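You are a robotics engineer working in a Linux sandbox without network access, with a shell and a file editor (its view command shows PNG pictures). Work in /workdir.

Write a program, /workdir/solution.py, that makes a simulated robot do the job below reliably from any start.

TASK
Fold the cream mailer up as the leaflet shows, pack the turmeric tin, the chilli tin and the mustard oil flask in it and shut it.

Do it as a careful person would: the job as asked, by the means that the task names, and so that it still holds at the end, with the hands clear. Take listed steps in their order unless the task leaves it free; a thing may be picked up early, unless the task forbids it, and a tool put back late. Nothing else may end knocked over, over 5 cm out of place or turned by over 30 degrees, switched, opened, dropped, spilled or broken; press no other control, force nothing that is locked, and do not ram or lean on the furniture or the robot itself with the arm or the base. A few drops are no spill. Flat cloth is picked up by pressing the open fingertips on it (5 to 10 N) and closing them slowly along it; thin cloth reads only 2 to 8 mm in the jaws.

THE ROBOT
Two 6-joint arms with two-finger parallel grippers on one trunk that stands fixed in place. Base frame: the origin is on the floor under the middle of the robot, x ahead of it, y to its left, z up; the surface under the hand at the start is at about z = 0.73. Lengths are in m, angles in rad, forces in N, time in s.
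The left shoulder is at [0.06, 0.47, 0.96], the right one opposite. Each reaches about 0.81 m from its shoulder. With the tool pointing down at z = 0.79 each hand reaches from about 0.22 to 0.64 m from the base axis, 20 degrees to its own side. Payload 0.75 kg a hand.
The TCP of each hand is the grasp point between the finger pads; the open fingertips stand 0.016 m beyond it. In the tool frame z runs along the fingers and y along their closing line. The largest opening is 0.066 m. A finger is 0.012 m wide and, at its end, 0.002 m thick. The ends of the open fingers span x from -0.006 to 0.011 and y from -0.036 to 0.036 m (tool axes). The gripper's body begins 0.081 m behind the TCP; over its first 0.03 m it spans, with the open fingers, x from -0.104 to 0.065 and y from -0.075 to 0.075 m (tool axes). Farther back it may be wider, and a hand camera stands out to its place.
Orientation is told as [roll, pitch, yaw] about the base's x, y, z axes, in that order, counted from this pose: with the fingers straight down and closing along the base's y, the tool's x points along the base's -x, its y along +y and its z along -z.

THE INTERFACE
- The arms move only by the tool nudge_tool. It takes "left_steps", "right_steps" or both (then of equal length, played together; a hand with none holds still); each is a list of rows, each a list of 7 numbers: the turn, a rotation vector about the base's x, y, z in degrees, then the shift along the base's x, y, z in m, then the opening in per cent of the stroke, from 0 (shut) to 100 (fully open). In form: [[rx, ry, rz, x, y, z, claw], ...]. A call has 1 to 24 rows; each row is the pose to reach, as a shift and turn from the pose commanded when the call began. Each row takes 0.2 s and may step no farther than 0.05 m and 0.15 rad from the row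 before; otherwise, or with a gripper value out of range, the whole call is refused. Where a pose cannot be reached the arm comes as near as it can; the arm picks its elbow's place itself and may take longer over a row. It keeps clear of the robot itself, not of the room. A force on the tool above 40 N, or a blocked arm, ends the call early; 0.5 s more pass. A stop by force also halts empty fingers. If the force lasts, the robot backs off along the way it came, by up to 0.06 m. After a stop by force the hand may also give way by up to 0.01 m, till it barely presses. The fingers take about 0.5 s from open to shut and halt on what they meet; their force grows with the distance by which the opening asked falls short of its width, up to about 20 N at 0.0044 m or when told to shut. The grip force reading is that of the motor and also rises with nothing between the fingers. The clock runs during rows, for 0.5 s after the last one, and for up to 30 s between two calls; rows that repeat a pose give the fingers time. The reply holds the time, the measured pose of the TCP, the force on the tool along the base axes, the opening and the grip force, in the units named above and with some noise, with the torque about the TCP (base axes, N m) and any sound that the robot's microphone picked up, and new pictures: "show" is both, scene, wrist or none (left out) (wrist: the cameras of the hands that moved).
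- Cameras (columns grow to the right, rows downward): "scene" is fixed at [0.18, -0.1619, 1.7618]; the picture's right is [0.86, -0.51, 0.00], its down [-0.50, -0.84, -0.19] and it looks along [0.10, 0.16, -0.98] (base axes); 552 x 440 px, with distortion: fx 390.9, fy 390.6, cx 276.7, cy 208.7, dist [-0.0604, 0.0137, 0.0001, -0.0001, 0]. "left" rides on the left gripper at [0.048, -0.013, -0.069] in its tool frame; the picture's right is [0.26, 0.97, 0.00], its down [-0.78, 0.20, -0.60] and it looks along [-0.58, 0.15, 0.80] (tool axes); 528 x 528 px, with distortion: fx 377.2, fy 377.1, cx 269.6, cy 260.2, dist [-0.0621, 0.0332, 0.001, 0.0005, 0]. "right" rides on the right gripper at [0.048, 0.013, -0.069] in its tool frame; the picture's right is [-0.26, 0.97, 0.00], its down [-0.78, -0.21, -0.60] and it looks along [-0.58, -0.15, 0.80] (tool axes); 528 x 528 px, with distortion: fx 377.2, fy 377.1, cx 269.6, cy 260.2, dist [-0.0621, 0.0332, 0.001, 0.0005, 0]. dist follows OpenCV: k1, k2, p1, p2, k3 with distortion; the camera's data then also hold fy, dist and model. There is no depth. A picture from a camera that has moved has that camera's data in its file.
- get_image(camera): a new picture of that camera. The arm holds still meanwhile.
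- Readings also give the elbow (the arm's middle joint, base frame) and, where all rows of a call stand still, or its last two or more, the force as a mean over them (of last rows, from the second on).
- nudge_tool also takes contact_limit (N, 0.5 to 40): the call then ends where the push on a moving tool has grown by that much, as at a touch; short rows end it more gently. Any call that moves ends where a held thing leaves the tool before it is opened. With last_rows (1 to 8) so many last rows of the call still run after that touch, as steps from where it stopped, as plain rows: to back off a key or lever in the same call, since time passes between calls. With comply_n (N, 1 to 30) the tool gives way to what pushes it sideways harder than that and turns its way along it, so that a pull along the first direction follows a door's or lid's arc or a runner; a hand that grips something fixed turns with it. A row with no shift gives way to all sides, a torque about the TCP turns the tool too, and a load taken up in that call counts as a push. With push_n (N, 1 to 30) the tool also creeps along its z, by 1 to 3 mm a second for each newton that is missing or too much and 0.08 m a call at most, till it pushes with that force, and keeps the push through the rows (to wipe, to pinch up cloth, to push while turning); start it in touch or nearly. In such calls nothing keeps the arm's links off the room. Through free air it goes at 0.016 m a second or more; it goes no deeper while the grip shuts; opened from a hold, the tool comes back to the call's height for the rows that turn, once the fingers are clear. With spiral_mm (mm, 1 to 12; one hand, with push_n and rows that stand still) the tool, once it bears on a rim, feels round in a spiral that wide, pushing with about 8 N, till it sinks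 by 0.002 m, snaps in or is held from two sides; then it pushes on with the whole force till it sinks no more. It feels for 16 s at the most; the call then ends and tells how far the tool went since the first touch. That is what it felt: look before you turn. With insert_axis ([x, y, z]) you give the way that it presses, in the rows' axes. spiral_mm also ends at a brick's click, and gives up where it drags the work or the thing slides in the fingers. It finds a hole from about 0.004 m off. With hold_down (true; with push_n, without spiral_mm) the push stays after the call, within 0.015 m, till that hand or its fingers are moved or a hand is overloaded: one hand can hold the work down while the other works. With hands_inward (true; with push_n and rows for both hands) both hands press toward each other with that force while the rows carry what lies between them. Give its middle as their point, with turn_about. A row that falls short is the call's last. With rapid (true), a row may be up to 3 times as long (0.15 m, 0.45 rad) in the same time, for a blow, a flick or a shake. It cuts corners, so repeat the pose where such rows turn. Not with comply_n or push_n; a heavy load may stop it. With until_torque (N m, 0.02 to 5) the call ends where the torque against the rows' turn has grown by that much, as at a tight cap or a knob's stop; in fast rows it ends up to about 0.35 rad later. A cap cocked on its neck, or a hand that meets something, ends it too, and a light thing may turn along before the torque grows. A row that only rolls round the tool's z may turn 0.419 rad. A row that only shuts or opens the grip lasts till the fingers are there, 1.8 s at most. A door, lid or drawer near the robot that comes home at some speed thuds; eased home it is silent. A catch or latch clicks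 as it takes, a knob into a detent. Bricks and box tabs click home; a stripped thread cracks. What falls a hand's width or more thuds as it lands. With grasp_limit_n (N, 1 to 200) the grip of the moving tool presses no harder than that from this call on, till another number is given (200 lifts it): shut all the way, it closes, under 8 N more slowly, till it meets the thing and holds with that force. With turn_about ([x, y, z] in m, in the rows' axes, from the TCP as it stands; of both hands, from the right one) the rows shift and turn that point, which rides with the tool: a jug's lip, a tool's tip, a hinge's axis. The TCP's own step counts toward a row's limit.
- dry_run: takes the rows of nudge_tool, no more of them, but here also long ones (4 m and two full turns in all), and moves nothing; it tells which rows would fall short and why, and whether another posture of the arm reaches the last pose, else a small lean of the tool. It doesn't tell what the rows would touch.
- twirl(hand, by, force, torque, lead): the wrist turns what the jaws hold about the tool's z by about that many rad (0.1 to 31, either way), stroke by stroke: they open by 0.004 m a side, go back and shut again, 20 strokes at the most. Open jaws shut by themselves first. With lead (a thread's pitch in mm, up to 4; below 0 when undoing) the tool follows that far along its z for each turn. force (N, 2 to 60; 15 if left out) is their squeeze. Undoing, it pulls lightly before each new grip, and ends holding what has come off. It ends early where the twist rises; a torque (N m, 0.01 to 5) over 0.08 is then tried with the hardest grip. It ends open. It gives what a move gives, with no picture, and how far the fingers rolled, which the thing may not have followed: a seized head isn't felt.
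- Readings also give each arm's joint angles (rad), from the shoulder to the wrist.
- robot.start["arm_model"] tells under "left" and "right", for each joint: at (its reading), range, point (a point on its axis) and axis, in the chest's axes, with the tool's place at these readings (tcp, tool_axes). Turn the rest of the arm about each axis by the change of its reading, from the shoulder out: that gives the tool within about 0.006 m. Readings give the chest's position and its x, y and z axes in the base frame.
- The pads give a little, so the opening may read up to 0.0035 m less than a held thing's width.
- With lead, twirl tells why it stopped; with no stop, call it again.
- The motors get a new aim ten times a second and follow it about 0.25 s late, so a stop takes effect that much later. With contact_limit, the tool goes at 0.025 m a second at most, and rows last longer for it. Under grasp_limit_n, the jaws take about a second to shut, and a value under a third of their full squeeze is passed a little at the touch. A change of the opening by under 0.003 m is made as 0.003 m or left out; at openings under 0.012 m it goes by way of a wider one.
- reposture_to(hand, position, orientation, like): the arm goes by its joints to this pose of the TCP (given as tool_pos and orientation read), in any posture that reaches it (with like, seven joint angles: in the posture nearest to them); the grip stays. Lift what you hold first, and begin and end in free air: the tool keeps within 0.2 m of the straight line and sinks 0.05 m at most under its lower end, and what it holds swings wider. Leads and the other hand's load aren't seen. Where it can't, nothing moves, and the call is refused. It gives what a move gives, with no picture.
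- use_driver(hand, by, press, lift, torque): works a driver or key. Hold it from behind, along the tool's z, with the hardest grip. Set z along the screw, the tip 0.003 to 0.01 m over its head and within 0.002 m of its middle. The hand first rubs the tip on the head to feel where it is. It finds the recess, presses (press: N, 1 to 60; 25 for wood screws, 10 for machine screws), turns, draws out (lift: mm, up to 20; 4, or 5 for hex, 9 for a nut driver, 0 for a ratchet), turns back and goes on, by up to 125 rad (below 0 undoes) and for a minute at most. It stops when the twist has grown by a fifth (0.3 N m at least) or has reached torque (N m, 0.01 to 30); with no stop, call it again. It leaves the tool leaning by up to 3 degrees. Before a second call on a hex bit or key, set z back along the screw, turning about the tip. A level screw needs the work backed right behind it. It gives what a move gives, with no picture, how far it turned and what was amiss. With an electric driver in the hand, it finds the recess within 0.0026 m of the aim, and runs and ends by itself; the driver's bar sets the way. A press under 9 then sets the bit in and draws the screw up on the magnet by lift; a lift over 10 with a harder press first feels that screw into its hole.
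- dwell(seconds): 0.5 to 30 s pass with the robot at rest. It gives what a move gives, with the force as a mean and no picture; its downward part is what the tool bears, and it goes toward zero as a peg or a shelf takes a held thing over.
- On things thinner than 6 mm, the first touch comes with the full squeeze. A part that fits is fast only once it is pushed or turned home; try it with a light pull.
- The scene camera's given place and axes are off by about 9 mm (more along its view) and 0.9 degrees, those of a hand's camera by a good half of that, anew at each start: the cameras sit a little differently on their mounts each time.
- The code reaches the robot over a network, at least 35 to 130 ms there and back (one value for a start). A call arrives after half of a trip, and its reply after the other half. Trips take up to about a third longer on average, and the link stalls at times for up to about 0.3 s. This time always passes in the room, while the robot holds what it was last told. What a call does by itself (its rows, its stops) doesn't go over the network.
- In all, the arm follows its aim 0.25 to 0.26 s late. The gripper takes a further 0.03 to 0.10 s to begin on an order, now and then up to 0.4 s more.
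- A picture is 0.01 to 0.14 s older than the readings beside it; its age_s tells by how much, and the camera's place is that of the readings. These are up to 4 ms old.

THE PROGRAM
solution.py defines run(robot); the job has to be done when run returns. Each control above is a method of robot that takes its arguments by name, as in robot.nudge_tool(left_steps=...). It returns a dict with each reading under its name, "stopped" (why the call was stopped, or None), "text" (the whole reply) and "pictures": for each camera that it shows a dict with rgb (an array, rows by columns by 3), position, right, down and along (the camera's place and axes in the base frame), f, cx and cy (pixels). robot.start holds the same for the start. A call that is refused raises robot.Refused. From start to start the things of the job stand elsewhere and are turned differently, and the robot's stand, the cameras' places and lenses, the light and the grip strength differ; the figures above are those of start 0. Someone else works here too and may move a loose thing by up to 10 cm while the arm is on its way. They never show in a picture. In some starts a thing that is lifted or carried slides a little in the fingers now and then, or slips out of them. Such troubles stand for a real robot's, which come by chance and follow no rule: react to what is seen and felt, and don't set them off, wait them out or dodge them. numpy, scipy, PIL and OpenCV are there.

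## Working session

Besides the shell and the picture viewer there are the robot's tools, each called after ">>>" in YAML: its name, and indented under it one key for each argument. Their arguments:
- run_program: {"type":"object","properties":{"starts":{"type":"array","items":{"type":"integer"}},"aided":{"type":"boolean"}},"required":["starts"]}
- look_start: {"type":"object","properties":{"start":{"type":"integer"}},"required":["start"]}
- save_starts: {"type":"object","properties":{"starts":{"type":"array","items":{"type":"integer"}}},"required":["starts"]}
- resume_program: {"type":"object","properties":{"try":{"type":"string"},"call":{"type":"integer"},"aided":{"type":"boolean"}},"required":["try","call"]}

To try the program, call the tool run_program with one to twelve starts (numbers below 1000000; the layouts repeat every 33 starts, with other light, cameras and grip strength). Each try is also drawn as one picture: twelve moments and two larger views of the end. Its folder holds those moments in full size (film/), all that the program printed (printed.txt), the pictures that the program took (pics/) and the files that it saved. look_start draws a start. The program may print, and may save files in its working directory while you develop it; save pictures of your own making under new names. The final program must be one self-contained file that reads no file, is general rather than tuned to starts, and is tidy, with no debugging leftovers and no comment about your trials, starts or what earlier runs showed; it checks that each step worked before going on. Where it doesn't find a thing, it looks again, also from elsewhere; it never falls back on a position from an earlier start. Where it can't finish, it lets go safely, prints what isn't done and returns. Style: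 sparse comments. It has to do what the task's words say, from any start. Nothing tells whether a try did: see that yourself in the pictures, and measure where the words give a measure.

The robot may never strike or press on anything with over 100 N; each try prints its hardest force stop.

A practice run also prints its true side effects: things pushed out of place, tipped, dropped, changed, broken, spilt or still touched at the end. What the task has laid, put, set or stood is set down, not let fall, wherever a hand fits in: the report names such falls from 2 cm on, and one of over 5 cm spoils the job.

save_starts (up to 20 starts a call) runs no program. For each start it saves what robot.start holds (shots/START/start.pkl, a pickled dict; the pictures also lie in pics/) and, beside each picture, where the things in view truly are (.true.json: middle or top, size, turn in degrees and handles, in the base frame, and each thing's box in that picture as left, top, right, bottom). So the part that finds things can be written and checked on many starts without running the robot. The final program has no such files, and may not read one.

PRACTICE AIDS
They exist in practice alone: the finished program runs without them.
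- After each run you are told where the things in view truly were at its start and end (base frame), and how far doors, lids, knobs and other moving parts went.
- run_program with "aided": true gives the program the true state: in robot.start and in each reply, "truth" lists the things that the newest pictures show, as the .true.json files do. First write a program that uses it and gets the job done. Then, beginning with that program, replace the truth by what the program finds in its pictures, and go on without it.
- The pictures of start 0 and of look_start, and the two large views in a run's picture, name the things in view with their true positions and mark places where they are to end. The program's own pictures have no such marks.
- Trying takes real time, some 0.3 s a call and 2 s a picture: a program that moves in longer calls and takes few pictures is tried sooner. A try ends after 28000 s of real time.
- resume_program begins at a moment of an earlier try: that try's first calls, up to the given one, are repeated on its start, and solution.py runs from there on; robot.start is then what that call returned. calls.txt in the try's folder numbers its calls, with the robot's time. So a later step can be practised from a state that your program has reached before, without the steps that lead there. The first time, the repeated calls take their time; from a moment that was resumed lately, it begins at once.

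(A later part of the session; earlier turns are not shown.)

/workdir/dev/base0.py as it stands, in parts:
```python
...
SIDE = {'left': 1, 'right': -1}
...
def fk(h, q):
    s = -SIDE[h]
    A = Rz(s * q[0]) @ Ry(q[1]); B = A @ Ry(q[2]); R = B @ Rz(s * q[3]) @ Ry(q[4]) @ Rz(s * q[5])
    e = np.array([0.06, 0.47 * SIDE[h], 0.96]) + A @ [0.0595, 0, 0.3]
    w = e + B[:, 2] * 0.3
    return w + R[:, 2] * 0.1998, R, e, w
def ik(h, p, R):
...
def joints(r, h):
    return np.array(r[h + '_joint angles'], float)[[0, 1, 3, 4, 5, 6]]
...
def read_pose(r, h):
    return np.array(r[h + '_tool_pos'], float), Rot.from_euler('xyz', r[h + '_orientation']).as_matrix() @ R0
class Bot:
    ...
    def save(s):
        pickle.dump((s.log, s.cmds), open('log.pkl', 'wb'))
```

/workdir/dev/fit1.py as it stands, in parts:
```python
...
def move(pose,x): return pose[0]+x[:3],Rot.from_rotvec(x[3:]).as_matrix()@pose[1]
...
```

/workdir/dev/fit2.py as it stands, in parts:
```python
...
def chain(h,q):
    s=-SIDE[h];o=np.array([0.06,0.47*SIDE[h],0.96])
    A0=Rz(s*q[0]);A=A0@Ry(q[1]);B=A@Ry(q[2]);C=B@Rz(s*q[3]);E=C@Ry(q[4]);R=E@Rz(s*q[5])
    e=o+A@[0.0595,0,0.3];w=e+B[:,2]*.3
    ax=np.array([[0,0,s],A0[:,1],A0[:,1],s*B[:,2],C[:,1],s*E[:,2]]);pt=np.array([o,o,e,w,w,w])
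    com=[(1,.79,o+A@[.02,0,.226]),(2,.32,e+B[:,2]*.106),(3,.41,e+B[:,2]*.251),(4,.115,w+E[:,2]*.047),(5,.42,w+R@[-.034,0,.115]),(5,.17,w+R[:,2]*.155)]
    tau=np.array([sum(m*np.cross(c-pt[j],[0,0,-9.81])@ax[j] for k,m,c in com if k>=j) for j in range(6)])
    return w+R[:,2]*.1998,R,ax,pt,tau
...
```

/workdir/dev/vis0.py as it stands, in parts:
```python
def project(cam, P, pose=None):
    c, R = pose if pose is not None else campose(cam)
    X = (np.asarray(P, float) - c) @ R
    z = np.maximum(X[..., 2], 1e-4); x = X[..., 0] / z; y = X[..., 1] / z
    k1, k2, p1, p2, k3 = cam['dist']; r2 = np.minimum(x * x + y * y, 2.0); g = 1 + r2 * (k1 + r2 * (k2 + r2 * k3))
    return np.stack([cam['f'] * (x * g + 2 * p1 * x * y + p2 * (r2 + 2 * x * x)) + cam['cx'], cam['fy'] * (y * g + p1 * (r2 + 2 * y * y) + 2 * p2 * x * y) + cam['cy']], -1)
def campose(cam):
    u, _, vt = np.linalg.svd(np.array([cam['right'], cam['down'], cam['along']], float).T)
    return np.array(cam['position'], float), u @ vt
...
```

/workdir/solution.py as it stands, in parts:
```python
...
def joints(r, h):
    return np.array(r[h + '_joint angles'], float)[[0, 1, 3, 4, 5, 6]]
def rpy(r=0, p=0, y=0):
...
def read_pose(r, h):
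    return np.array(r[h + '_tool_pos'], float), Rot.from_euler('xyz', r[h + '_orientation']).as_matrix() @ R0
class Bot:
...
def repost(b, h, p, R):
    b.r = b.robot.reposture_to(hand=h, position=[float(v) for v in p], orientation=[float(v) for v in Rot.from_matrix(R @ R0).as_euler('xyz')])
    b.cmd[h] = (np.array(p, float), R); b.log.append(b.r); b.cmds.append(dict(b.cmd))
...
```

```bash
cd /workdir; cat > /tmp/t.py <<'EOF'
exec(open('dev/base0.py').read())
L,C=pickle.load(open('runs/005_start0/log.pkl','rb'))
prev=None
for k,(r,c) in enumerate(zip(L,C)):
    if k<2 or k>50: continue
    s=f'{k} '
    for h in SIDE:
        qc=ik(h,*c[h]);q=joints(r,h)
        s+=' '.join('%5.2f'%v for v in (q-qc)/D)+' |'
    if prev is not None: s+=' '.join('%5.1f'%v for v in (qc-prev)/D)
    prev=qc
    print(s,r['right_force'])
from PIL import Image
ims=[r['pictures']['left']['rgb'][::-1,::-1][0:330,100:430] for r in L if 'left' in r.get('pictures',{})][1:]
ims=[cv2.resize(np.uint8(255*(i/255)**.6),None,fx=1.4,fy=1.4,interpolation=cv2.INTER_CUBIC) for i in ims]
Image.fromarray(np.vstack([np.hstack(ims[:4]),np.hstack(ims[4:8])])).save('/tmp/a.png')
EOF
python3 /tmp/t.py
```

```text
2  0.21  0.54 -0.11  0.17  0.34  0.32 | 0.21  2.08 -0.22  0.11  0.34 -0.08 | [3.4, 2.8, -0.4]
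3 -0.08  0.14  0.29  0.00 -0.06  0.09 |-0.31  1.68  0.41  0.12 -0.17 -0.42 |  0.4   0.4  -0.4   0.4   0.4   0.4 [0.8, 1.3, -1.7]
4 -0.31  0.08  0.69  0.00 -0.34 -0.42 |-0.19  1.17  0.69 -0.11 -0.17 -0.59 |  0.4   0.4  -0.4   0.4   0.4   0.4 [-1.0, -0.7, -1.6]
5 -0.08  0.08  0.92 -0.11 -0.34 -0.19 |-0.08  0.77  0.69 -0.23 -0.23 -0.31 |  0.4   0.4  -0.4   0.4   0.4   0.4 [-0.8, -1.2, -0.9]
6 -0.19  0.14  0.69  0.00 -0.23 -0.59 |-0.08  0.37  0.57 -0.11 -0.23 -0.08 |  0.4   0.4  -0.4   0.4   0.4   0.4 [-2.2, -2.7, 0.3]
7 -0.30  0.14  0.80  0.01 -0.23 -0.42 |-0.02  0.08  0.69 -0.22 -0.23 -0.19 |  0.4   0.4  -0.4   0.4   0.4   0.4 [-2.9, -2.5, 0.3]
8 -0.07 -0.14  0.97 -0.39 -0.57 -0.19 |-0.07 -0.03  0.92 -0.11 -0.57 -0.19 |  0.4   0.4  -0.4   0.4   0.4   0.4 [-2.2, -3.4, -0.7]
9 -0.19  0.26  0.57 -0.22 -0.17 -0.07 |-0.07  0.26  0.57 -0.11 -0.17 -0.47 |  0.4   0.4  -0.4   0.4   0.4   0.4 [-3.4, -3.3, -1.0]
10 -0.01 -0.03  0.97 -0.28 -0.45 -0.07 |-0.19  0.14  0.80  0.01 -0.45 -0.42 |  0.4   0.4  -0.4   0.4   0.4   0.4 [-2.7, -3.0, -0.5]
11  0.10  0.49  0.51  0.12 -0.05 -0.02 | 0.21  0.54  0.40  0.18  0.06 -0.02 | -0.4  -0.4   0.4  -0.4  -0.4  -0.4 [0.0, -0.2, -0.3]
12  0.21  0.89  0.11  0.12  0.06  0.38 | 0.10  0.94 -0.00  0.29  0.46  0.21 | -0.4  -0.4   0.4  -0.4  -0.4  -0.4 [-0.7, -0.3, 0.0]
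13  0.21  1.29 -0.11  0.12  0.23  0.10 | 0.21  1.34 -0.11  0.12  0.35 -0.02 | -0.4  -0.4   0.4  -0.4  -0.4  -0.4 [1.8, 2.6, 0.3]
14  0.33  1.69  0.00  0.00  0.06  0.38 | 0.10  1.74  0.00  0.41  0.23 -0.08 | -0.4  -0.4   0.4  -0.4  -0.4  -0.4 [3.5, 3.0, 0.1]
15  0.21  1.97 -0.28  0.40  0.46 -0.19 | 0.32  2.14 -0.23  0.12  0.46  0.32 | -0.4  -0.4   0.4  -0.4  -0.4  -0.4 [3.7, 4.2, -1.1]
16  0.21  2.14 -0.28  0.17  0.46  0.21 | 0.38  1.97  0.00  0.00  0.34  0.21 | -0.4  -0.4   0.4  -0.4  -0.4  -0.4 [3.4, 3.8, -0.5]
17 -0.02  2.14 -0.11  0.52  0.34  0.09 | 0.38  2.08  0.12  0.12  0.17  0.49 | -0.4  -0.4   0.4  -0.4  -0.4  -0.4 [3.1, 3.9, -0.8]
18  0.09  2.26 -0.28  0.29  0.63 -0.02 | 0.32  1.97  0.18  0.11  0.05  0.09 | -0.4  -0.4   0.4  -0.4  -0.4  -0.4 [3.6, 4.0, -0.3]
19  0.21  2.14 -0.22  0.11  0.34 -0.02 | 0.21  1.97  0.06  0.29  0.05  0.21 | -0.4  -0.4   0.4  -0.4  -0.4  -0.4 [3.6, 3.7, -0.7]
20  0.20  2.14 -0.22 -0.00  0.34  0.32 | 0.20  2.25 -0.22  0.28  0.45 -0.02 | -0.4  -0.4   0.4  -0.4  -0.4  -0.4 [2.7, 2.3, -1.2]
21 -0.20  1.74  0.18  0.11 -0.06 -0.31 |-0.08  1.74  0.18 -0.12  0.05 -0.31 |  0.4   0.4  -0.4   0.4   0.4   0.4 [2.3, 1.3, -1.2]
22 -0.19  1.34  0.58 -0.29 -0.35 -0.42 |-0.02  1.34  0.46 -0.11 -0.06 -0.02 |  0.4   0.4  -0.4   0.4   0.4   0.4 [-0.4, -1.3, -1.4]
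23 -0.19  0.94  0.81  0.00 -0.35 -0.42 | 0.09  0.94  0.58 -0.23 -0.35 -0.08 |  0.4   0.4  -0.4   0.4   0.4   0.4 [-1.3, -1.8, -0.5]
24 -0.08  0.54  0.81 -0.23 -0.17 -0.42 |-0.02  0.54  0.58  0.00 -0.17  0.09 |  0.4   0.4  -0.4   0.4   0.4   0.4 [-1.9, -2.8, -0.6]
25 -0.08  0.14  0.69 -0.28 -0.06 -0.08 |-0.02  0.25  0.57 -0.28 -0.23 -0.08 |  0.4   0.4  -0.4   0.4   0.4   0.4 [-2.4, -3.2, -0.1]
26 -0.08  0.14  0.57 -0.28  0.06 -0.02 |-0.19  0.25  0.80 -0.22 -0.46 -0.08 |  0.4   0.4  -0.4   0.4   0.4   0.4 [-2.3, -3.5, -0.1]
27 -0.02  0.25  0.52 -0.22  0.06 -0.02 |-0.08  0.37  0.57 -0.22 -0.34 -0.08 |  0.0   0.0   0.0   0.0   0.0   0.0 [-2.6, -3.0, 1.1]
28 -0.02  0.25  0.52 -0.22  0.06 -0.02 |-0.08  0.37  0.52 -0.22 -0.34 -0.08 |  0.0   0.0   0.0   0.0   0.0   0.0 [-1.7, -2.5, 1.0]
29 -0.02  0.25  0.40 -0.22  0.06 -0.02 |-0.08  0.48  0.52 -0.22 -0.23 -0.08 |  0.0   0.0   0.0   0.0   0.0   0.0 [-0.9, -2.3, -0.4]
30 -0.04  0.07  0.09  0.41  0.19 -0.52 | 0.24  0.27  0.05 -0.20  0.13 -0.20 |-25.4   2.2  11.1  31.9 -17.6  11.1 [1.1, 0.3, 2.1]
31 -0.12  0.52 -0.44  1.05  0.65 -0.89 |-0.06  0.21  0.57 -0.41  0.17  0.29 |  0.4   0.8  -0.5   2.4  -0.9  -2.2 [-3.0, -0.5, 1.0]
32  0.23  0.17 -0.01  0.70  0.46 -0.46 | 0.07  0.99 -0.14 -0.10  0.29 -0.06 | -0.1  -0.8   1.9   1.5  -0.4  -1.9 [2.1, 0.9, 0.2]
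33 -0.25  0.68  0.25  0.31 -0.57 -0.10 | 0.07  0.24  0.55 -0.14 -0.28  0.02 |  0.0   2.7  -5.0  -2.1   4.3   1.2 [-3.5, -1.1, 0.1]
34  0.18  1.31 -0.03 -0.32  0.11  0.49 |-0.21  0.14  0.69  0.32 -0.24 -0.46 | 23.1   2.1  -6.9 -30.0  -0.2  40.2 [-3.3, -2.7, 0.4]
35 -0.22  1.66  0.79 -0.01 -0.27 -0.24 |-0.13 -0.04  0.92  0.20 -0.50  0.00 |  0.6   2.9  -6.2  -2.5   5.1   1.5 [-2.2, -2.8, 0.2]
36  0.19  1.29  0.93  0.27 -0.31 -0.28 |-0.09  0.14  1.00  0.23 -0.63 -0.24 |  1.9   1.8  -3.5  -1.3   1.7   3.9 [-3.3, -3.4, 0.8]
37 -0.23  1.33 -0.11  0.81 -0.14 -0.65 |-0.10  0.21  0.69 -0.04 -0.29  0.15 |  1.4   2.1  -2.8  -0.5   1.5   0.5 [-3.0, -3.9, 0.3]
38 -0.00  0.20  0.69  0.28  0.16 -0.22 | 0.09  1.94  0.20  0.07 -0.12  0.02 | -8.0 -11.9  20.6   0.2  -6.5 -89.1 [3.4, 3.2, -1.4]
39 -0.30  1.98 -0.40  1.25  0.57 -1.40 | 0.11  2.09  0.59 -0.31 -0.26  0.32 | -2.0  -1.1  -1.0   1.6   2.4  -4.2 [0.4, -0.3, -1.6]
40  0.26  1.83 -0.32 -0.31  0.66  0.26 |-0.25  1.99 -0.17  0.25  0.22 -0.50 |  2.3  -0.7   2.1  -2.1  -1.7   3.2 [4.4, 1.8, -0.5]
41  0.15  1.64  0.71  0.22 -0.32 -0.19 | 0.07  2.12 -0.29 -0.55  0.25  0.06 |  2.8  -1.4   1.5   0.8  -0.1   1.9 [3.9, 3.8, -0.9]
42 -0.02  0.37  0.64 -0.15 -0.26  0.33 | 0.23  0.44  0.60 -0.32 -0.12  0.41 | -4.9  12.0 -20.4   2.2   7.0 -19.7 [-2.0, -1.8, -0.2]
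43  0.10  0.33 -0.29 -0.25  0.55  0.07 | 0.05  2.26  0.39 -0.07 -0.31 -0.33 |  0.2  -2.0   0.2  -0.1   1.8   2.1 [1.7, 1.3, -2.3]
44  0.20  0.25  0.45 -0.18  0.08  0.09 | 0.30  1.94 -0.39  0.01  0.69  0.07 | -0.3   0.2   2.3  -0.4  -5.0  -0.1 [3.6, 3.1, -0.7]
45 -0.13  0.49  0.74 -0.05 -0.02 -0.32 |-0.10  2.29  0.00  0.29  0.25 -0.49 |  2.4  -0.3   0.0  -2.7  -1.2   5.3 [3.7, 4.0, -0.8]
46 -0.04  0.22  0.28 -0.38 -0.04 -0.15 |-0.06  1.81 -0.31 -0.36  0.57  0.26 | -5.3 -14.4  33.9  15.8 -29.4 -33.9 [1.8, 2.5, -1.9]
47  0.22  0.13  0.66 -0.39  0.23 -0.11 |-0.52  0.22  0.40 -0.17  0.60 -0.55 |  2.4   2.6  -1.9   0.7  -1.5   1.0 [-2.0, -1.7, 1.7]
48 -0.13  0.29  1.04  0.14 -0.47 -0.22 |-0.19  0.10 -0.12 -0.53  0.47  0.24 |  0.2   0.7   0.4   5.3  -0.7  -4.1 [-1.6, -0.4, 1.9]
49 -0.25  0.15  0.69 -0.33  0.22 -0.23 | 0.43  0.08  0.64 -0.73 -0.47  0.75 | -2.1   0.4  -3.2  -0.8   5.1  -0.5 [-2.7, -1.1, 0.5]
50  0.20  1.67 -0.01  0.33  0.06 -0.34 | 0.12  1.60  0.47  0.01 -0.43 -0.11 |  0.3  -7.4  -1.6 -11.8  16.3  31.6 [0.9, 1.0, -2.0]
```

View /tmp/a.png

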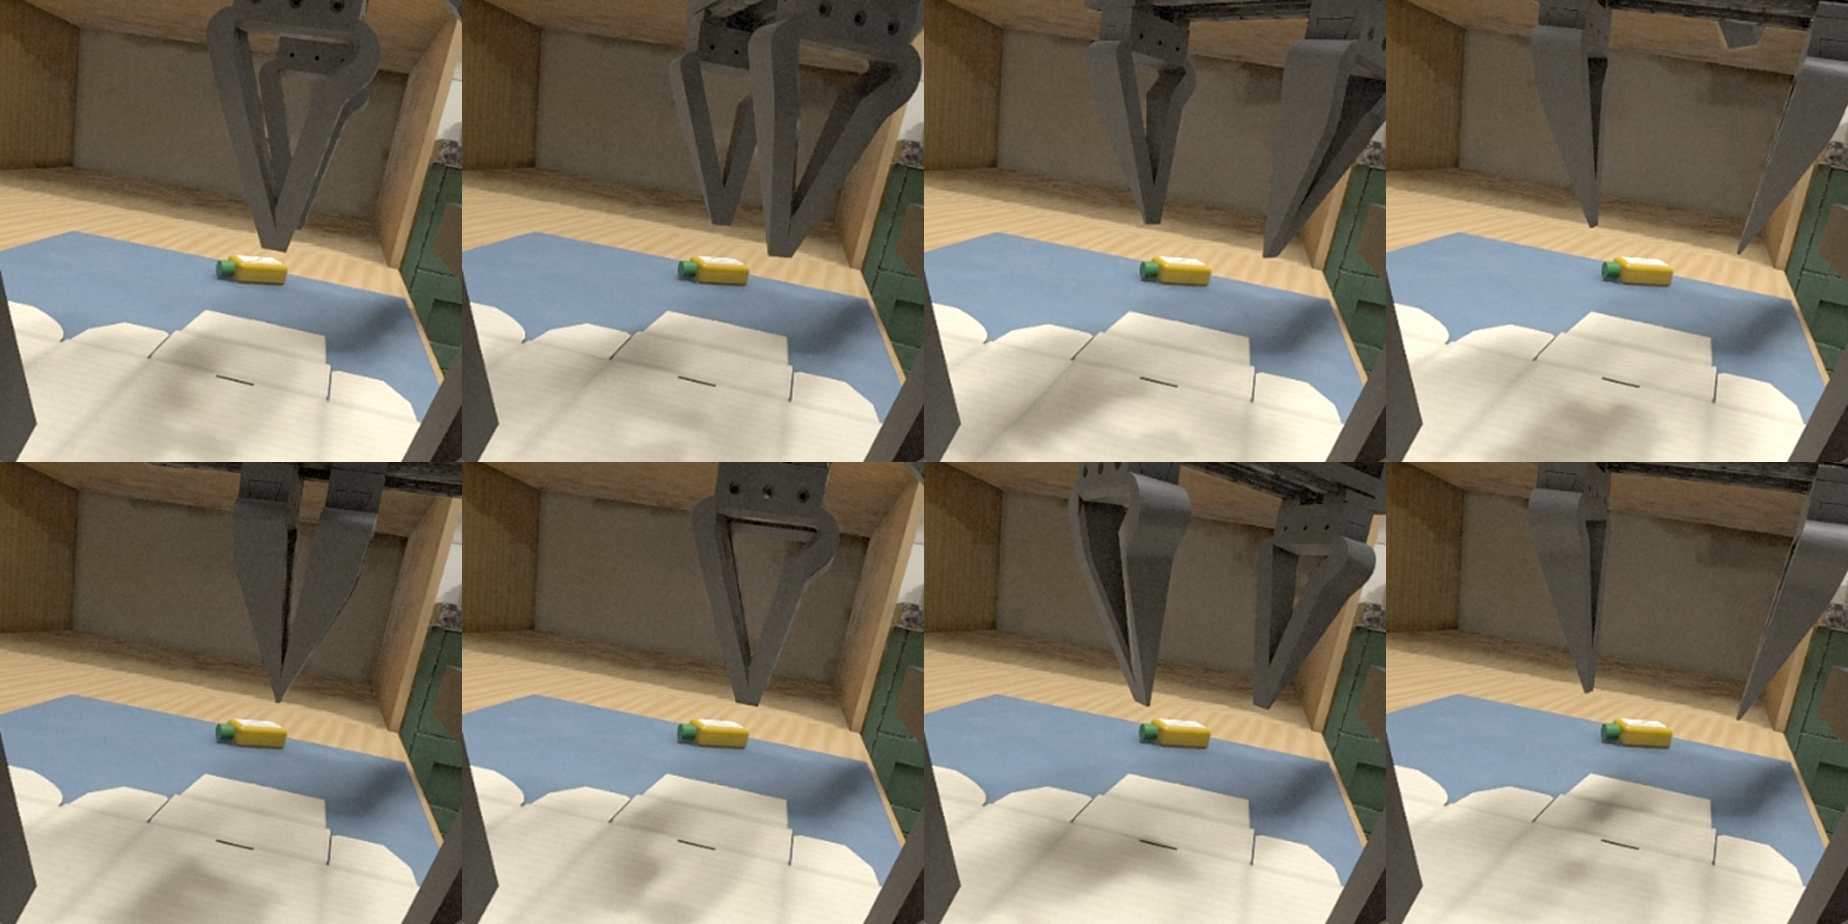

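```bash
cd /workdir; cat > dev/fit4.py <<'EOF'
exec(open('dev/fit2.py').read().split("if __name__=='__main__':\n  for st")[0])
L,C=pickle.load(open('runs/005_start0/log.pkl','rb'))
for h in SIDE:
    QC=np.array([ik(h,*c[h]) for c in C[2:90]]);Q=np.array([joints(r,h) for r in L[2:90]]);TAU=np.array([chain(h,q)[4] for q in Q])
    for j in range(6):
        def res(x):
            e=[]
            for k in range(1,len(Q)):
                f=abs(x[2]+x[3]*abs(TAU[k,j]));c=QC[k,j]+(x[0]+x[1]*TAU[k,j])*D
                e.append((np.clip(Q[k-1,j],c-f*D,c+f*D)-Q[k,j])/D)
            return np.r_[e,np.array(x)*.3]
        o=least_squares(res,[0,.2*(j in(1,2)),.3,0],loss='soft_l1',f_scale=.2);print(h,j,o.x.round(3),o.fun[:-4].std().round(2),TAU[:,j].min().round(2),TAU[:,j].max().round(2))
# fingers
def calib(ds,h):
    p,R=fk(h,joints(ds[0]['r'],h))[:2];c,Rc=campose(ds[0]['cam']);m0=(R.T@(c-p),R.T@Rc)
    for d in ds:
        pr,Rr=read_pose(d['r'],h);cc,Rcc=campose(d['cam']);d['q']=ik(h,pr,Rcc@m0[1].T)
    def res(x):
        out=[]
        for d in ds:
            p,R=fk(h,d['q']+x[:6])[:2];m=move(m0,x[6:12])
            o=np.array([.06,.47*SIDE[h],.96]);Rb=Rot.from_rotvec([x[15],x[16],0]).as_matrix();p=o+Rb@(p-o)+x[12:15];R=Rb@R
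            c,Rc=p+R@m[0],R@m[1];out.append(np.r_[c-d['pose'][0],Rot.from_matrix(Rc@d['pose'][1].T).as_rotvec()*.2])
        return np.r_[np.ravel(out)/.0002,x/np.r_[[.03]*6,[.006]*3,[.012]*3,[.004]*3,.007,.007]]
    o=least_squares(res,np.zeros(17));return o.x,move(m0,o.x[6:12])
ims=[];MM={}
for st in (0,8,16):
  for h in SIDE:
    ds=[d for d in data if d['st']==st and d['h']==h];x,m=calib(ds[:17],h);MM[st,h]=m
    print(st,h,(x[:6]/D).round(1),(m[0]*1000).round(1),(x[9:12]/D).round(1),(x[12:15]*1000).round(1),(x[15:]/D).round(2),ds[0]['cam']['f'],[d['r'][h+'_finger_gap'] for d in ds[-5:]])
    mx=np.max([d['cam']['rgb'] for d in ds if d['r'][h+'_finger_gap']>.065],0)
    row=[]
    for s in (1,-1):
        xs=np.arange(-.02,.025,.0002);zs=np.arange(-.012,.022,.0002);X,Z=np.meshgrid(xs,zs)
        uv=project(ds[0]['cam'],np.stack([X,np.full_like(X,s*.033),Z],-1),m).astype(np.float32)
        im=cv2.remap(np.uint8(255*(mx/255)**.6),uv[...,0],uv[...,1],cv2.INTER_CUBIC);im[:,100]=[255,0,0];im[140]=[255,0,0];row.append(im)
    ims.append(np.vstack(row))
pickle.dump(MM,open('/tmp/mounts.pkl','wb'))
Image.fromarray(np.hstack(ims)).save('/tmp/a.png')
EOF
python3 dev/fit4.py
```

```text
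left 0 [-0.015  0.     0.171  0.   ] 0.11 0.0 0.0
left 1 [-0.017  0.207  0.406  0.105] 0.12 3.05 6.69
left 2 [ 0.323 -0.002  0.182  0.088] 0.19 2.25 3.2
left 3 [-0.01   0.654  0.182  0.188] 0.25 -0.24 0.26
left 4 [-0.007  0.147  0.304 -0.081] 0.22 -0.07 0.41
left 5 [-0.082  0.022  0.187  0.412] 0.29 -0.03 0.05
right 0 [0.023 0.    0.173 0.   ] 0.11 0.0 0.0
right 1 [-0.105  0.217  0.42   0.096] 0.12 3.91 7.01
right 2 [ 0.17   0.052  0.486 -0.039] 0.18 2.3 3.09
right 3 [-0.037  0.418  0.172  0.079] 0.22 -0.26 0.12
right 4 [-0.025  0.184  0.271  0.128] 0.17 -0.02 0.35
right 5 [-0.032 -0.105  0.21  -0.121] 0.26 -0.01 0.06
0 left [-0.3  0.3  0.1  1.2  1.5 -0.8] [ 41.3 -15.8 -72.1] [-0.3 -0.4  0.2] [ 4.9  1.4 -0.8] [-0.09 -0.43] 377.2 [0.066, 0.05, 0.033, 0.017, 0.0]
0 right [-0.3 -0.1  0.2  1.  -0.5  0. ] [ 48.6  15.  -72.7] [ 0.1  0.2 -0. ] [-0.8 -1.2 -0.5] [ 0.02 -0.12] 377.2 [0.066, 0.05, 0.033, 0.017, 0.0]
8 left [-1.3  0.3 -0.1  3.4 -0.8 -0.5] [ 50.7  -7.1 -71.2] [-0.2 -0.   0. ] [-4.6  1.8  0. ] [-0.33 -0.27] 377.2 [0.0659, 0.0659, 0.0659, 0.0659, 0.0659]
8 right [-0.2 -0.3  0.2  0.7 -0.  -2.4] [ 42.2  10.3 -58.5] [ 0.2 -0.1 -0.4] [ 0.9 -0.4 -1. ] [0.12 0.13] 377.2 [0.0659, 0.05, 0.0329, 0.017, 0.0]
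16 left [ 0.   0.2 -0.   0.  -1.2  0.9] [ 45.  -10.9 -68.2] [ 0.1  0.1 -0.2] [-4.8  0.6 -1. ] [-0.01 -0.34] 377.2 [0.0661, 0.0499, 0.0331, 0.0171, 0.0]
16 right [-0.6  0.3  0.   2.2 -2.   0.7] [ 47.9  19.2 -67.5] [ 0.2 -0.1  0. ] [-6.8 -2.6 -0.3] [ 0.  -0.5] 377.2 [0.0661, 0.0499, 0.0331, 0.0171, 0.0]
```

View /tmp/a.png

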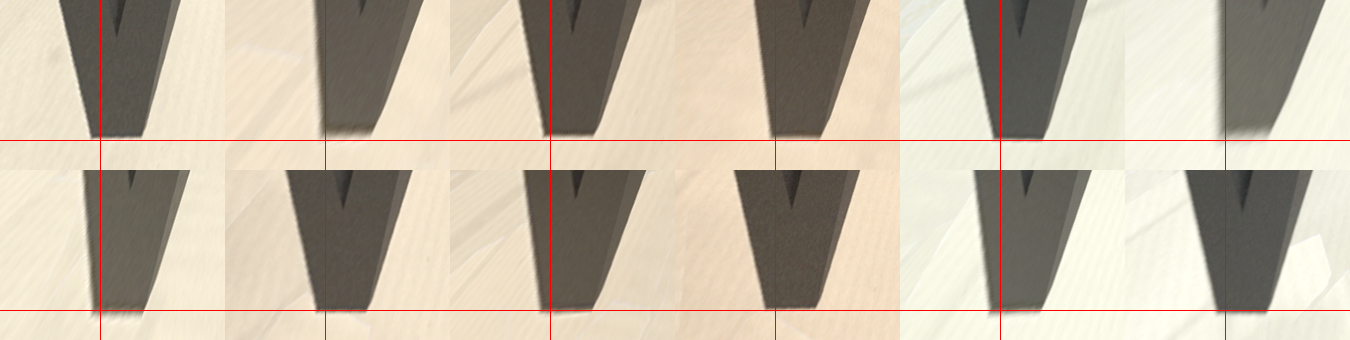

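```bash
cd /workdir; cat > dev/a_core.py <<'EOF'
"""Fold a roll-end mailer, pack two tins and a flask in it and shut it.

Lengths are in mm and angles in degrees, except for joint angles and at the robot's interface.
"""
import re

import cv2
import numpy as np
from scipy.optimize import least_squares
from scipy.spatial.transform import Rotation

D = np.pi / 180
HANDS = ('left', 'right')
SIDE = {'left': 1, 'right': -1}
OTHER = {'left': 'right', 'right': 'left'}
DOWN = np.diag([-1., 1., -1.])
STROKE = 66.
BOARD_Z = 742.
CARD = 1.5


class Trouble(Exception):
    pass


# ---------------------------------------------------------------- geometry

def vec(*v):
    return np.array(v, float)


def unit(v):
    return v / (np.linalg.norm(v, axis=-1, keepdims=True) + 1e-12)


def sin(a):
    return np.sin(a * D)


def cos(a):
    return np.cos(a * D)


def rx(a):
    c, s = cos(a), sin(a)
    return np.array([[1, 0, 0], [0, c, -s], [0, s, c]])


def ry(a):
    c, s = cos(a), sin(a)
    return np.array([[c, 0, s], [0, 1, 0], [-s, 0, c]])


def rz(a):
    c, s = cos(a), sin(a)
    return np.array([[c, -s, 0], [s, c, 0], [0, 0, 1]])


def turn(v):
    return cv2.Rodrigues(np.asarray(v, float) * D)[0]


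def turn_of(R):
    return Rotation.from_matrix(R).as_rotvec() / D


def shifted(pose, x):
    return pose[0] + x[:3], turn(x[3:6]) @ pose[1]


def lean(azimuth, tilt, spin=0):
    """Fingers down, spun about the vertical, then leaning so that they point toward the azimuth."""
    return rz(azimuth) @ ry(-tilt) @ rz(spin - azimuth) @ DOWN


# ---------------------------------------------------------------- arms

UPPER, FORE, WRIST = vec(59.5, 0, 300), 300., 199.8
Q_LOW = vec(-3.05, -1.81, 0.04, -3.05, -1.83, -3.05)
Q_HIGH = vec(3.05, 1.22, 3.10, 3.05, 2.19, 3.05)
ARM_SPREAD = np.r_[[1.5] * 6, [6.] * 3, [.5] * 3, 4, 4, 1.5, .4, .4]


def shoulder(hand):
    return vec(60, 470 * SIDE[hand], 960)


def forward(hand, q):
    s, a = -SIDE[hand], q / D
    A = rz(s * a[0]) @ ry(a[1])
    B = A @ ry(a[2])
    R = B @ rz(s * a[3]) @ ry(a[4]) @ rz(s * a[5])
    return shoulder(hand) + A @ UPPER + B[:, 2] * FORE + R[:, 2] * WRIST, R


def inverse(hand, p, R):
    s = -SIDE[hand]
    w = p - R[:, 2] * WRIST - shoulder(hand)
    upper, crank = np.linalg.norm(UPPER), np.arctan2(UPPER[0], UPPER[2])
    c = (w @ w - upper ** 2 - FORE ** 2) / (2 * upper * FORE)
    if abs(c) > 1:
        return None
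    bend, waist = np.arccos(c), np.arctan2(w[1], w[0])
    lift = np.arctan2(np.hypot(w[0], w[1]), w[2]) - np.arctan2(FORE * np.sin(bend), upper + FORE * c) - crank
    M = (rz(waist / D) @ ry((lift + bend + crank) / D)).T @ R
    return vec(s * waist, lift, bend + crank, s * np.arctan2(M[1, 2], M[0, 2]),
               np.arccos(np.clip(M[2, 2], -1, 1)), s * np.arctan2(M[2, 1], -M[2, 0]))


def sag_and_play(q):
    """How far each joint rests off its command under gravity, and the half width of its friction band."""
    lift, fore = q[1], q[1] + q[2]
    hand = np.sin(fore) * np.cos(q[4]) + np.cos(fore) * np.sin(q[4]) * np.cos(q[3])
    elbow = 3.43 * np.sin(fore) + .79 * hand
    torque = elbow + 5.97 * np.sin(lift) + .99 * np.cos(lift)
    sag = vec(0, .21 * torque - .05, .25 + .025 * elbow, 0, .12 * hand, 0)
    return sag * D, vec(.17, .41 + .1 * torque, .4, .18, .27, .19) * D


class Arm:
    """One arm with its calibration: joint offsets, camera mount and foot."""

    def __init__(self, hand, start):
        self.hand = hand
        p, R = self.read_pose(start)
        c, Rc = given_pose(start['pictures'][hand])
        self.mount = R.T @ (c - p), R.T @ Rc
        self.cal = np.zeros(17)
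        self.command = None
        self.heading = np.zeros(6)
        self.update(start)
        self.aim = self.q
        self.claw = self.gap

    def read_pose(self, reply):
        R = Rotation.from_euler('xyz', reply[self.hand + '_orientation']).as_matrix() @ DOWN
        return 1000 * vec(*reply[self.hand + '_tool_pos']), R

    def update(self, reply):
        q = vec(*reply[self.hand + '_joint angles'])[[0, 1, 3, 4, 5, 6]]
        fine = inverse(self.hand, *self.read_pose(reply))
        self.q = (q + fine) / 2 if fine is not None and np.abs(fine - q).max() < .006 else q
        self.gap = 1000 * reply[self.hand + '_finger_gap']
        self.force = vec(*reply[self.hand + '_force'])

    def pose(self, q=None, cal=None):
        cal = self.cal if cal is None else cal
        p, R = forward(self.hand, (self.q if q is None else q) + cal[:6] * D)
        foot, o = turn([cal[15], cal[16], 0]), shoulder(self.hand)
        return o + foot @ (p - o) + cal[12:15], foot @ R

    def camera(self, q=None, cal=None):
        p, R = self.pose(q, cal)
        c, Rc = shifted(self.mount, (self.cal if cal is None else cal)[6:12])
        return p + R @ c, R @ Rc

    def solve(self, p, R):
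        foot, o = turn([self.cal[15], self.cal[16], 0]), shoulder(self.hand)
        q = inverse(self.hand, o + foot.T @ (p - self.cal[12:15] - o), foot.T @ R)
        if q is None:
            return None
        q = q - self.cal[:6] * D
        return q if (q > Q_LOW + .03).all() and (q < Q_HIGH - .03).all() and q[2] > .36 else None

    def drive(self, q):
        """The joint command that brings the soft joints to q, given the way they move."""
        sag, play = sag_and_play(q)
        self.heading = np.clip(self.heading + (q - self.aim) / (.12 * D), -1, 1)
        self.aim = q
        return q - sag + .9 * play * self.heading


# ---------------------------------------------------------------- cameras

def given_pose(pic):
    u, _, vt = np.linalg.svd(np.array([pic['right'], pic['down'], pic['along']], float).T)
    return 1000 * vec(*pic['position']), u @ vt


class View:
    def __init__(self, pic, pose, q=None):
        self.rgb = np.ascontiguousarray(pic['rgb'])
        self.soft = cv2.GaussianBlur(self.rgb.astype(np.float32), (0, 0), .7)
        self.K = np.array([[pic['f'], 0, pic['cx']], [0, pic.get('fy', pic['f']), pic['cy']], [0, 0, 1.]])
        self.dist = vec(*pic.get('dist', [0] * 5))
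        self.size = vec(*self.rgb.shape[1::-1])
        self.pose, self.q = pose, q

    def project(self, P, pose=None):
        c, R = self.pose if pose is None else pose
        X = (P - c) @ R
        z = np.maximum(X[..., 2], .1)
        x, y = X[..., 0] / z, X[..., 1] / z
        k1, k2, p1, p2, k3 = self.dist
        r2 = np.minimum(x * x + y * y, 2.)
        g = 1 + r2 * (k1 + r2 * (k2 + r2 * k3))
        u = x * g + 2 * p1 * np.clip(x * y, -2, 2) + p2 * (r2 + 2 * np.minimum(x * x, 2))
        v = y * g + 2 * p2 * np.clip(x * y, -2, 2) + p1 * (r2 + 2 * np.minimum(y * y, 2))
        return np.stack([u, v], -1) * self.K[[0, 1], [0, 1]] + self.K[:2, 2]

    def on_plane(self, uv, z):
        n = cv2.undistortPoints(np.array(uv, float).reshape(-1, 1, 2), self.K, self.dist).reshape(-1, 2)
        rays = np.c_[n, np.ones(len(n))] @ self.pose[1].T
        return self.pose[0] + rays * ((z - self.pose[0][2]) / rays[:, 2])[:, None]

    def sample(self, uv, image=None):
        uv = np.clip(uv, -1e4, 1e4).astype(np.float32)
        return cv2.remap(self.soft if image is None else image, uv[..., 0], uv[..., 1], cv2.INTER_LINEAR)

    def inside(self, uv, margin=6):
        return ((uv > margin) & (uv < self.size - 1 - margin)).all(-1)

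    def from_above(self, xs, ys, z):
        X, Y = np.meshgrid(xs, ys, indexing='ij')
        return self.sample(self.project(np.stack([X, Y, np.full(X.shape, z)], -1)))


def is_blue(c):
    return (c[..., 2] > 1.15 * c[..., 0]) & (c[..., 2] > 32)


def is_cream(c):
    return (c[..., 0] > .97 * c[..., 2]) & (c[..., 0] > 90) & (c[..., 2] > .6 * c[..., 0])


# ---------------------------------------------------------------- the flat blank

HALF_BLANK = np.array([
    (-103.1, 10.5), (-103.1, 89), (-101.6, 89.2), (-100.2, 110.4), (-85.7, 135.5), (-57.1, 135.5), (-53.6, 132),
    (-53.1, 91), (-52, 91), (-52, 145), (-49, 145.2), (-46, 198.4), (46, 198.4), (49, 145.2), (52, 145), (52, 91),
    (53.1, 91), (53.6, 132), (57.1, 135.5), (85.7, 135.5), (100.2, 110.4), (101.6, 89.2), (103, 89), (105.2, 82.1),
    (107.6, 93.9), (116.3, 105.2), (129, 115.9), (147.4, 126.8), (183.3, 126.8), (198.5, 83.8), (202.9, 84),
    (202.9, 78.7), (231.9, 78.8), (239.5, 75.6), (246.5, 69.8), (249.4, 60.3), (249.4, 0)])
BLANK = np.r_[HALF_BLANK, HALF_BLANK[::-1] * [1, -1]]


def blank_edges():
    points, normals = [], []
    for i in (0, 2, 3, 4, 9, 10, 11, 12, 13, 18, 19, 20, 24, 25, 26, 27, 28, 31, 32, 33, 34, 35):
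        if i in (9, 13):
            continue
        a, b = HALF_BLANK[i], HALF_BLANK[i + 1]
        length, t = np.linalg.norm(b - a), unit(b - a)
        for d in np.arange(3, length - 2, 4.):
            for s in (1, -1):
                points.append([*((a + t * d) * [1, s]), 0])
                normals.append([-t[1], t[0] * s, 0])
    return np.array(points), np.array(normals)


def match_blank(view, centre, reach, yaws):
    """Coarse place (x, y, yaw) of the flat blank in the view, with the share of it that was seen."""
    step = 3.
    xs = centre[0] + np.arange(-140 - reach, 290 + reach, step)
    ys = centre[1] + np.arange(-240 - reach, 240 + reach, step)
    top = view.from_above(xs, ys, BOARD_Z + CARD)
    seen = is_cream(top).astype(np.float32) - is_blue(top)
    best = (-1, None)
    for yaw in yaws:
        shape = np.zeros((int(430 / step), int(480 / step)), np.uint8)
        corners = (BLANK @ rz(yaw)[:2, :2].T + [140, 240]) / step
        cv2.fillPoly(shape, [np.round(corners[:, ::-1] * 16).astype(np.int32)], 1, shift=4)
        ring = cv2.dilate(shape, np.ones((9, 9), np.uint8)) - shape
        rim = shape - cv2.erode(shape, np.ones((9, 9), np.uint8))
        pattern = rim.astype(np.float32) - ring
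        _, score, _, (j, i) = cv2.minMaxLoc(cv2.matchTemplate(seen, pattern, cv2.TM_CCORR) / np.abs(pattern).sum())
        if score > best[0]:
            best = score, vec(xs[i] + 140, ys[j] + 240, yaw)
    return best


def edge_profiles(view, pose, P, along, out, reach):
    uv = view.project(P, pose)
    t = unit(view.project(P + along, pose) - uv)
    n = np.c_[t[:, 1], -t[:, 0]]
    n *= np.where(((view.project(P + out, pose) - uv) * n).sum(1) < 0, -1, 1)[:, None]
    d = np.arange(-reach - 5, reach + 5.01, .5)
    return uv, n, d, view.sample(uv[:, None] + n[:, None] * d[None, :, None])


def peak(d, slope, score):
    i, k = np.arange(len(score)), np.clip(score.argmax(1), 1, len(d) - 2)
    a, b, c = slope[i, k - 1], slope[i, k], slope[i, k + 1]
    return d[k] + .5 * np.clip((a - c) / (2 * (a - 2 * b + c) - 1e-9), -1, 1), score[i, k]


def fit_camera(view, place):
    """The camera's pose from the outline of the blank that lies at place, and the pose's information matrix."""
    P, N = blank_edges()
    P, N = P @ rz(place[2]).T + [place[0], place[1], BOARD_Z + CARD], N @ rz(place[2]).T
    pose = view.pose
    for reach in (20, 14, 8, 4, 3, 2):
        uv, n, d, colour = edge_profiles(view, pose, P, np.cross([0, 0, 1], N), N, reach)
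        slope = -np.gradient(colour[..., 0], axis=1) * 2
        wanted = np.zeros(slope.shape, bool)
        wanted[:, 10:-10] = is_blue(colour)[:, 20:] & is_cream(colour)[:, 4:-16]
        offset, strength = peak(d, slope, slope * wanted)
        ok = (strength > 8) & view.inside(uv)
        if ok.sum() < 40:
            return None
        found = (uv + n * offset[:, None])[ok]
        for _ in range(3):
            e, *others = [((view.project(P[ok], shifted(pose, x)) - found) * n[ok]).sum(1)
                          for x in np.r_[np.zeros((1, 6)), np.eye(6) * .01]]
            J = (np.array(others) - e).T / .01
            w = 1 / (1 + (e / max(.4, reach / 5)) ** 2)
            H = J.T @ (J * w[:, None]) + np.diag([.1] * 3 + [.3] * 3) * (reach ** 2 / 4 if reach > 4 else .01)
            pose = shifted(pose, -np.linalg.solve(H, J.T @ (w * e)))
    return (pose, H / .4 ** 2) if np.median(np.abs(e)) < .5 else None


def locate_camera(view, place, reach):
    score, seen = match_blank(view, place, reach, place[2] + np.arange(-8, 9, 2))
    if score < .08:
        return None
    R = rz(place[2] - seen[2])
    view.pose = R @ (view.pose[0] - [*seen[:2], 0]) + [*place[:2], 0], R @ view.pose[1]
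    return fit_camera(view, place)


# ---------------------------------------------------------------- motion

def tip_point(gap, finger):
    """Middle of a fingertip's inner edge in the tool frame; finger is +1 or -1, or 0 for between the two."""
    return vec(3.5, finger * gap / 2, 15.5)


def at(tip, R, gap=0., finger=0):
    return tip - R @ tip_point(gap, finger), R, gap


def between(a, b, u):
    return a[0] + (b[0] - a[0]) * u, turn(turn_of(b[1] @ a[1].T) * u) @ a[1], a[2] + (b[2] - a[2]) * u


class Robot:
    def __init__(self, robot):
        self.robot = robot
        self.arms = {h: Arm(h, robot.start) for h in HANDS}
        self.scene_pose = given_pose(robot.start['pictures']['scene'])
        self.reply = robot.start
        self.heard = ''

    def take(self, reply):
        self.reply = reply
        for arm in self.arms.values():
            arm.update(reply)
        self.heard += ' '.join(line for line in reply['text'].split('\n') if re.search('sound|click', line))

    def aimed(self, hand):
        arm = self.arms[hand]
        return (*arm.pose(arm.aim), arm.claw)

    def anchor(self, hand, pose):
        """Move by the joints to an absolute pose, which makes the commanded pose known."""
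        arm = self.arms[hand]
        q = arm.solve(*pose[:2])
        if q is None:
            raise Trouble(f'the {hand} hand cannot reach its place')
        arm.aim = arm.q
        drive = arm.drive(q)
        p, R = forward(hand, drive)
        self.take(self.robot.reposture_to(
            hand=hand, position=(p / 1000).tolist(), orientation=Rotation.from_matrix(R @ DOWN).as_euler('xyz').tolist(),
            like=np.insert(drive, 2, 0).tolist()))
        arm.command = p, R

    def move(self, speed=100., settle=0, **paths):
        """Take the hands through their lists of (position, axes, gap), which are played together."""
        paths = {h: [self.aimed(h)] + (p if isinstance(p, list) else [p]) for h, p in paths.items()}
        count = max(len(p) for p in paths.values())
        rows = {h: [] for h in paths}
        for i in range(1, count):
            legs = {h: (p[min(i - 1, len(p) - 1)], p[min(i, len(p) - 1)]) for h, p in paths.items()}
            size = max(max(np.linalg.norm(b[0] - a[0]), 4 * np.linalg.norm(turn_of(b[1] @ a[1].T)), abs(b[2] - a[2]) / 2)
                       for a, b in legs.values())
            n = max(1, int(np.ceil(size / (.2 * speed) - .05)))
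            for h, (a, b) in legs.items():
                rows[h] += [between(a, b, (k + 1) / n) for k in range(n)]
        joints = {h: [self.arms[h].solve(*r[:2]) for r in rows[h]] for h in rows}
        for h in rows:
            if any(q is None for q in joints[h]):
                raise Trouble(f'the {h} hand cannot reach its place')
        todo = {h: [(q, r[2]) for q, r in zip(joints[h], rows[h])] for h in rows}
        todo = {h: t + t[-1:] * settle for h, t in todo.items()}
        for i in range(0, len(next(iter(todo.values()))), 24):
            self.play({h: t[i:i + 24] for h, t in todo.items()})

    def play(self, todo):
        steps = {}
        for h, items in todo.items():
            arm = self.arms[h]
            p0, R0 = arm.command
            steps[h + '_steps'] = []
            for q, gap in items:
                p, R = forward(h, arm.drive(q))
                claw = float(np.clip(100 * gap / STROKE, 0, 100))
                steps[h + '_steps'].append([*turn_of(R @ R0.T).tolist(), *((p - p0) / 1000).tolist(), claw])
                arm.command, arm.claw = (p, R), gap
        self.take(self.robot.nudge_tool(**steps))
        short = [line for line in self.reply['text'].split('\n') if re.search(r'\brow \d', line)]
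        if self.reply['stopped'] or short:
            raise Trouble(f"a move ended early: {self.reply['stopped'] or short[0]}")

    def look(self, camera):
        pic = self.robot.get_image(camera=camera)['pictures'][camera]
        if camera == 'scene':
            return View(pic, self.scene_pose)
        arm = self.arms[camera]
        c, Rc = given_pose(pic)
        R = Rc @ arm.mount[1].T
        q = inverse(camera, c - R @ arm.mount[0], R)
        q = q if q is not None and np.abs(q - arm.q).max() < .03 else arm.q
        return View(pic, arm.camera(q), q)
EOF
cat > dev/b_cal.py <<'EOF'


# ---------------------------------------------------------------- calibration

def parked(hand):
    return vec(300, 360 * SIDE[hand], 970), DOWN, STROKE


def looking_at(arm, target, R, distance):
    c, Rc = arm.mount
    return target - R @ (c + unit(Rc[:, 2] + [.08, -.06 * SIDE[arm.hand], .06]) * distance), R, STROKE


def fit_arms(bot, shots, place):
    """Fit both arms' calibrations, and the frame that they share, to camera poses seen from the blank."""
    floor = np.diag([.2 ** 2] * 3 + [.04 ** 2] * 3)
    weights = [np.linalg.cholesky(np.linalg.inv(np.linalg.inv(H) + floor)).T for _, _, _, H in shots]
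    origin = vec(place[0], place[1], 0)

    def moved(pose, x):
        return rz(x[2]) @ (pose[0] - origin) + origin + [x[0], x[1], 0], rz(x[2]) @ pose[1]

    def errors(x):
        cal = {'left': x[:17], 'right': x[17:34]}
        e = [x / np.r_[ARM_SPREAD, ARM_SPREAD, 20, 20, 1.5]]
        for (hand, q, pose, _), w in zip(shots, weights):
            (c, R), (c0, R0) = bot.arms[hand].camera(q, cal[hand]), moved(pose, x[34:])
            e.append(w @ np.r_[c - c0, cv2.Rodrigues(R @ R0.T)[0][:, 0] / D])
        return np.concatenate(e)

    fit = least_squares(errors, np.r_[bot.arms['left'].cal, bot.arms['right'].cal, 0, 0, 0], method='lm',
                        diff_step=None, x_scale=1., max_nfev=400)
    x = fit.x
    bot.arms['left'].cal, bot.arms['right'].cal = x[:17], x[17:34]
    shots[:] = [(hand, q, moved(pose, x[34:]), H) for hand, q, pose, H in shots]
    bot.scene_pose = moved(bot.scene_pose, x[34:])
    return place + x[34:], np.linalg.norm(fit.fun[37:].reshape(-1, 6), axis=1)


def calibrate(bot):
    for h in HANDS:
        bot.anchor(h, parked(h))
    view = bot.look('scene')
    score, place = match_blank(view, vec(350, -50), 210, np.arange(-30, 31, 2))
    seen = fit_camera(view, place) if score > .3 else None
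    if seen is None:
        raise Trouble('the flat mailer was not found')
    bot.scene_pose = seen[0]
    shots = []
    for h in HANDS:
        arm, s = bot.arms[h], SIDE[h]
        for x, y, azimuth, tilt, spin, distance in (
                (20, 90, -90, 30, 0, 260), (20, 70, -90, 5, -90, 250), (20, 110, -50, 5, -45, 210),
                (10, 110, 0, -20, 0, 240), (90, 100, 0, 5, 0, 220), (30, 70, -50, 25, 85, 270), (0, 100, -60, 15, 45, 210)):
            target = vec(place[0] + x, place[1] + y * s, BOARD_Z)
            options = [looking_at(arm, target + [-.5 * k, s * k, 0], lean(azimuth * s, tilt + k / 5, spin * s), distance)
                       for k in (0, 15, 30, 45, 60, 75)]
            options = [o for o in options if arm.solve(o[0] + [8, -8 * s, 0], o[1]) is not None]
            if not options:
                continue
            bot.move(speed=140, settle=2, **{h: options[0]})
            view = bot.look(h)
            seen = locate_camera(view, place, 45)
            if seen is not None:
                shots.append((h, view.q, *seen))
        bot.move(speed=140, **{h: parked(h)})
    place, misfit = fit_arms(bot, shots, place)
    print('calibration', place, misfit.round(1), bot.arms['left'].cal.round(1), bot.arms['right'].cal.round(1))
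    return place
EOF
cat > dev/z_dev.py <<'EOF'


# ================================================================ development only
import pickle, os, sys, time, traceback
np.set_printoptions(precision=2, suppress=True, linewidth=170)
class Proxy:
    def __init__(s, robot): s._r = robot; s.start = robot.start; s.Refused = robot.Refused; s.n = 0; s.truth = {}; s.log = []
    def __getattr__(s, name):
        f = getattr(s._r, name)
        def call(**kw):
            r = f(**kw); s.n += 1
            for t in r.get('truth') or []: s.truth[t['name'].replace('cream mailer ', '')] = dict(t, n=s.n)
            odd = [l for l in r['text'].split('\n') if not re.match(r'(left_|right_|chest|t:|left joints|right joints|taken)', l)]
            if odd: print('  NOTE', s.n, name, odd)
            return r
        return call
def angles(bot, cams=('scene',), tag=''):
    p = bot.robot; n0 = p.n
    for c in cams: snap(bot, c)
    T = {k: v for k, v in p.truth.items() if v['n'] > n0}
    short = lambda k: ''.join(w[0] for w in k.split()).upper()
    print(tag, f'[{p.n}]', 'box', *([T['cream mailer'][k] for k in ('centre', 'yaw', 'tilt')] if 'cream mailer' in T else []), {short(k): v['now'] for k, v in sorted(T.items()) if 'now' in v and abs(v['now']) > .5})
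def snap(bot, cam):
    return bot.look(cam)
_look = Robot.look
def _logged_look(self, camera):
    v = _look(self, camera)
    if isinstance(self.robot, Proxy):
        os.makedirs('views', exist_ok=True)
        pickle.dump(dict(cam=camera, rgb=v.rgb, K=v.K, dist=v.dist, pose=v.pose, hands={h: (*a.pose(), a.gap) for h, a in self.arms.items()}, q={h: a.q for h, a in self.arms.items()},
                         truth={k: t for k, t in self.robot.truth.items() if t['n'] == self.robot.n}), open(f'views/{self.robot.n:03d}_{camera}.pkl', 'wb'))
    return v
Robot.look = _logged_look
def checkpoint(bot, name, **extra):
    r = bot.robot; bot.robot = None; rep = bot.reply; bot.reply = None
    state = {k: v for k, v in bot.__dict__.items() if k != 'arms'}; state['arms'] = {h: dict(a.__dict__) for h, a in bot.arms.items()}
    pickle.dump((state, extra, r.n), open(f'ck_{name}.pkl', 'wb')); bot.robot = r; bot.reply = rep
    print('checkpoint', name, 'at call', r.n)
def restore(robot, path):
    state, extra, n = pickle.load(open(path, 'rb'))
    bot = Robot.__new__(Robot); bot.__dict__.update(state); bot.robot = Proxy(robot); bot.robot.n = n; bot.reply = robot.start
    for h, d in list(bot.arms.items()):
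        a = Arm.__new__(Arm); a.__dict__.update(d); bot.arms[h] = a
    return bot, extra
def tip(bot, h, f=0):
    a = bot.arms[h]; p, R = a.pose(); return p + R @ tip_point(a.gap, f)
EOF
cat > dev/e4.py <<'EOF'
def run(robot):
    bot = Robot(Proxy(robot))
    t = time.process_time()
    place = calibrate(bot)
    print(time.process_time() - t)
    checkpoint(bot, 'cal', place=place)
EOF
cat > dev/mk.sh <<'EOF'
cd /workdir; cat dev/[a-h]_*.py dev/z_dev.py dev/$1.py > solution.py; python3 -m py_compile solution.py
EOF
sh dev/mk.sh e4
```

```text
(no output)
```

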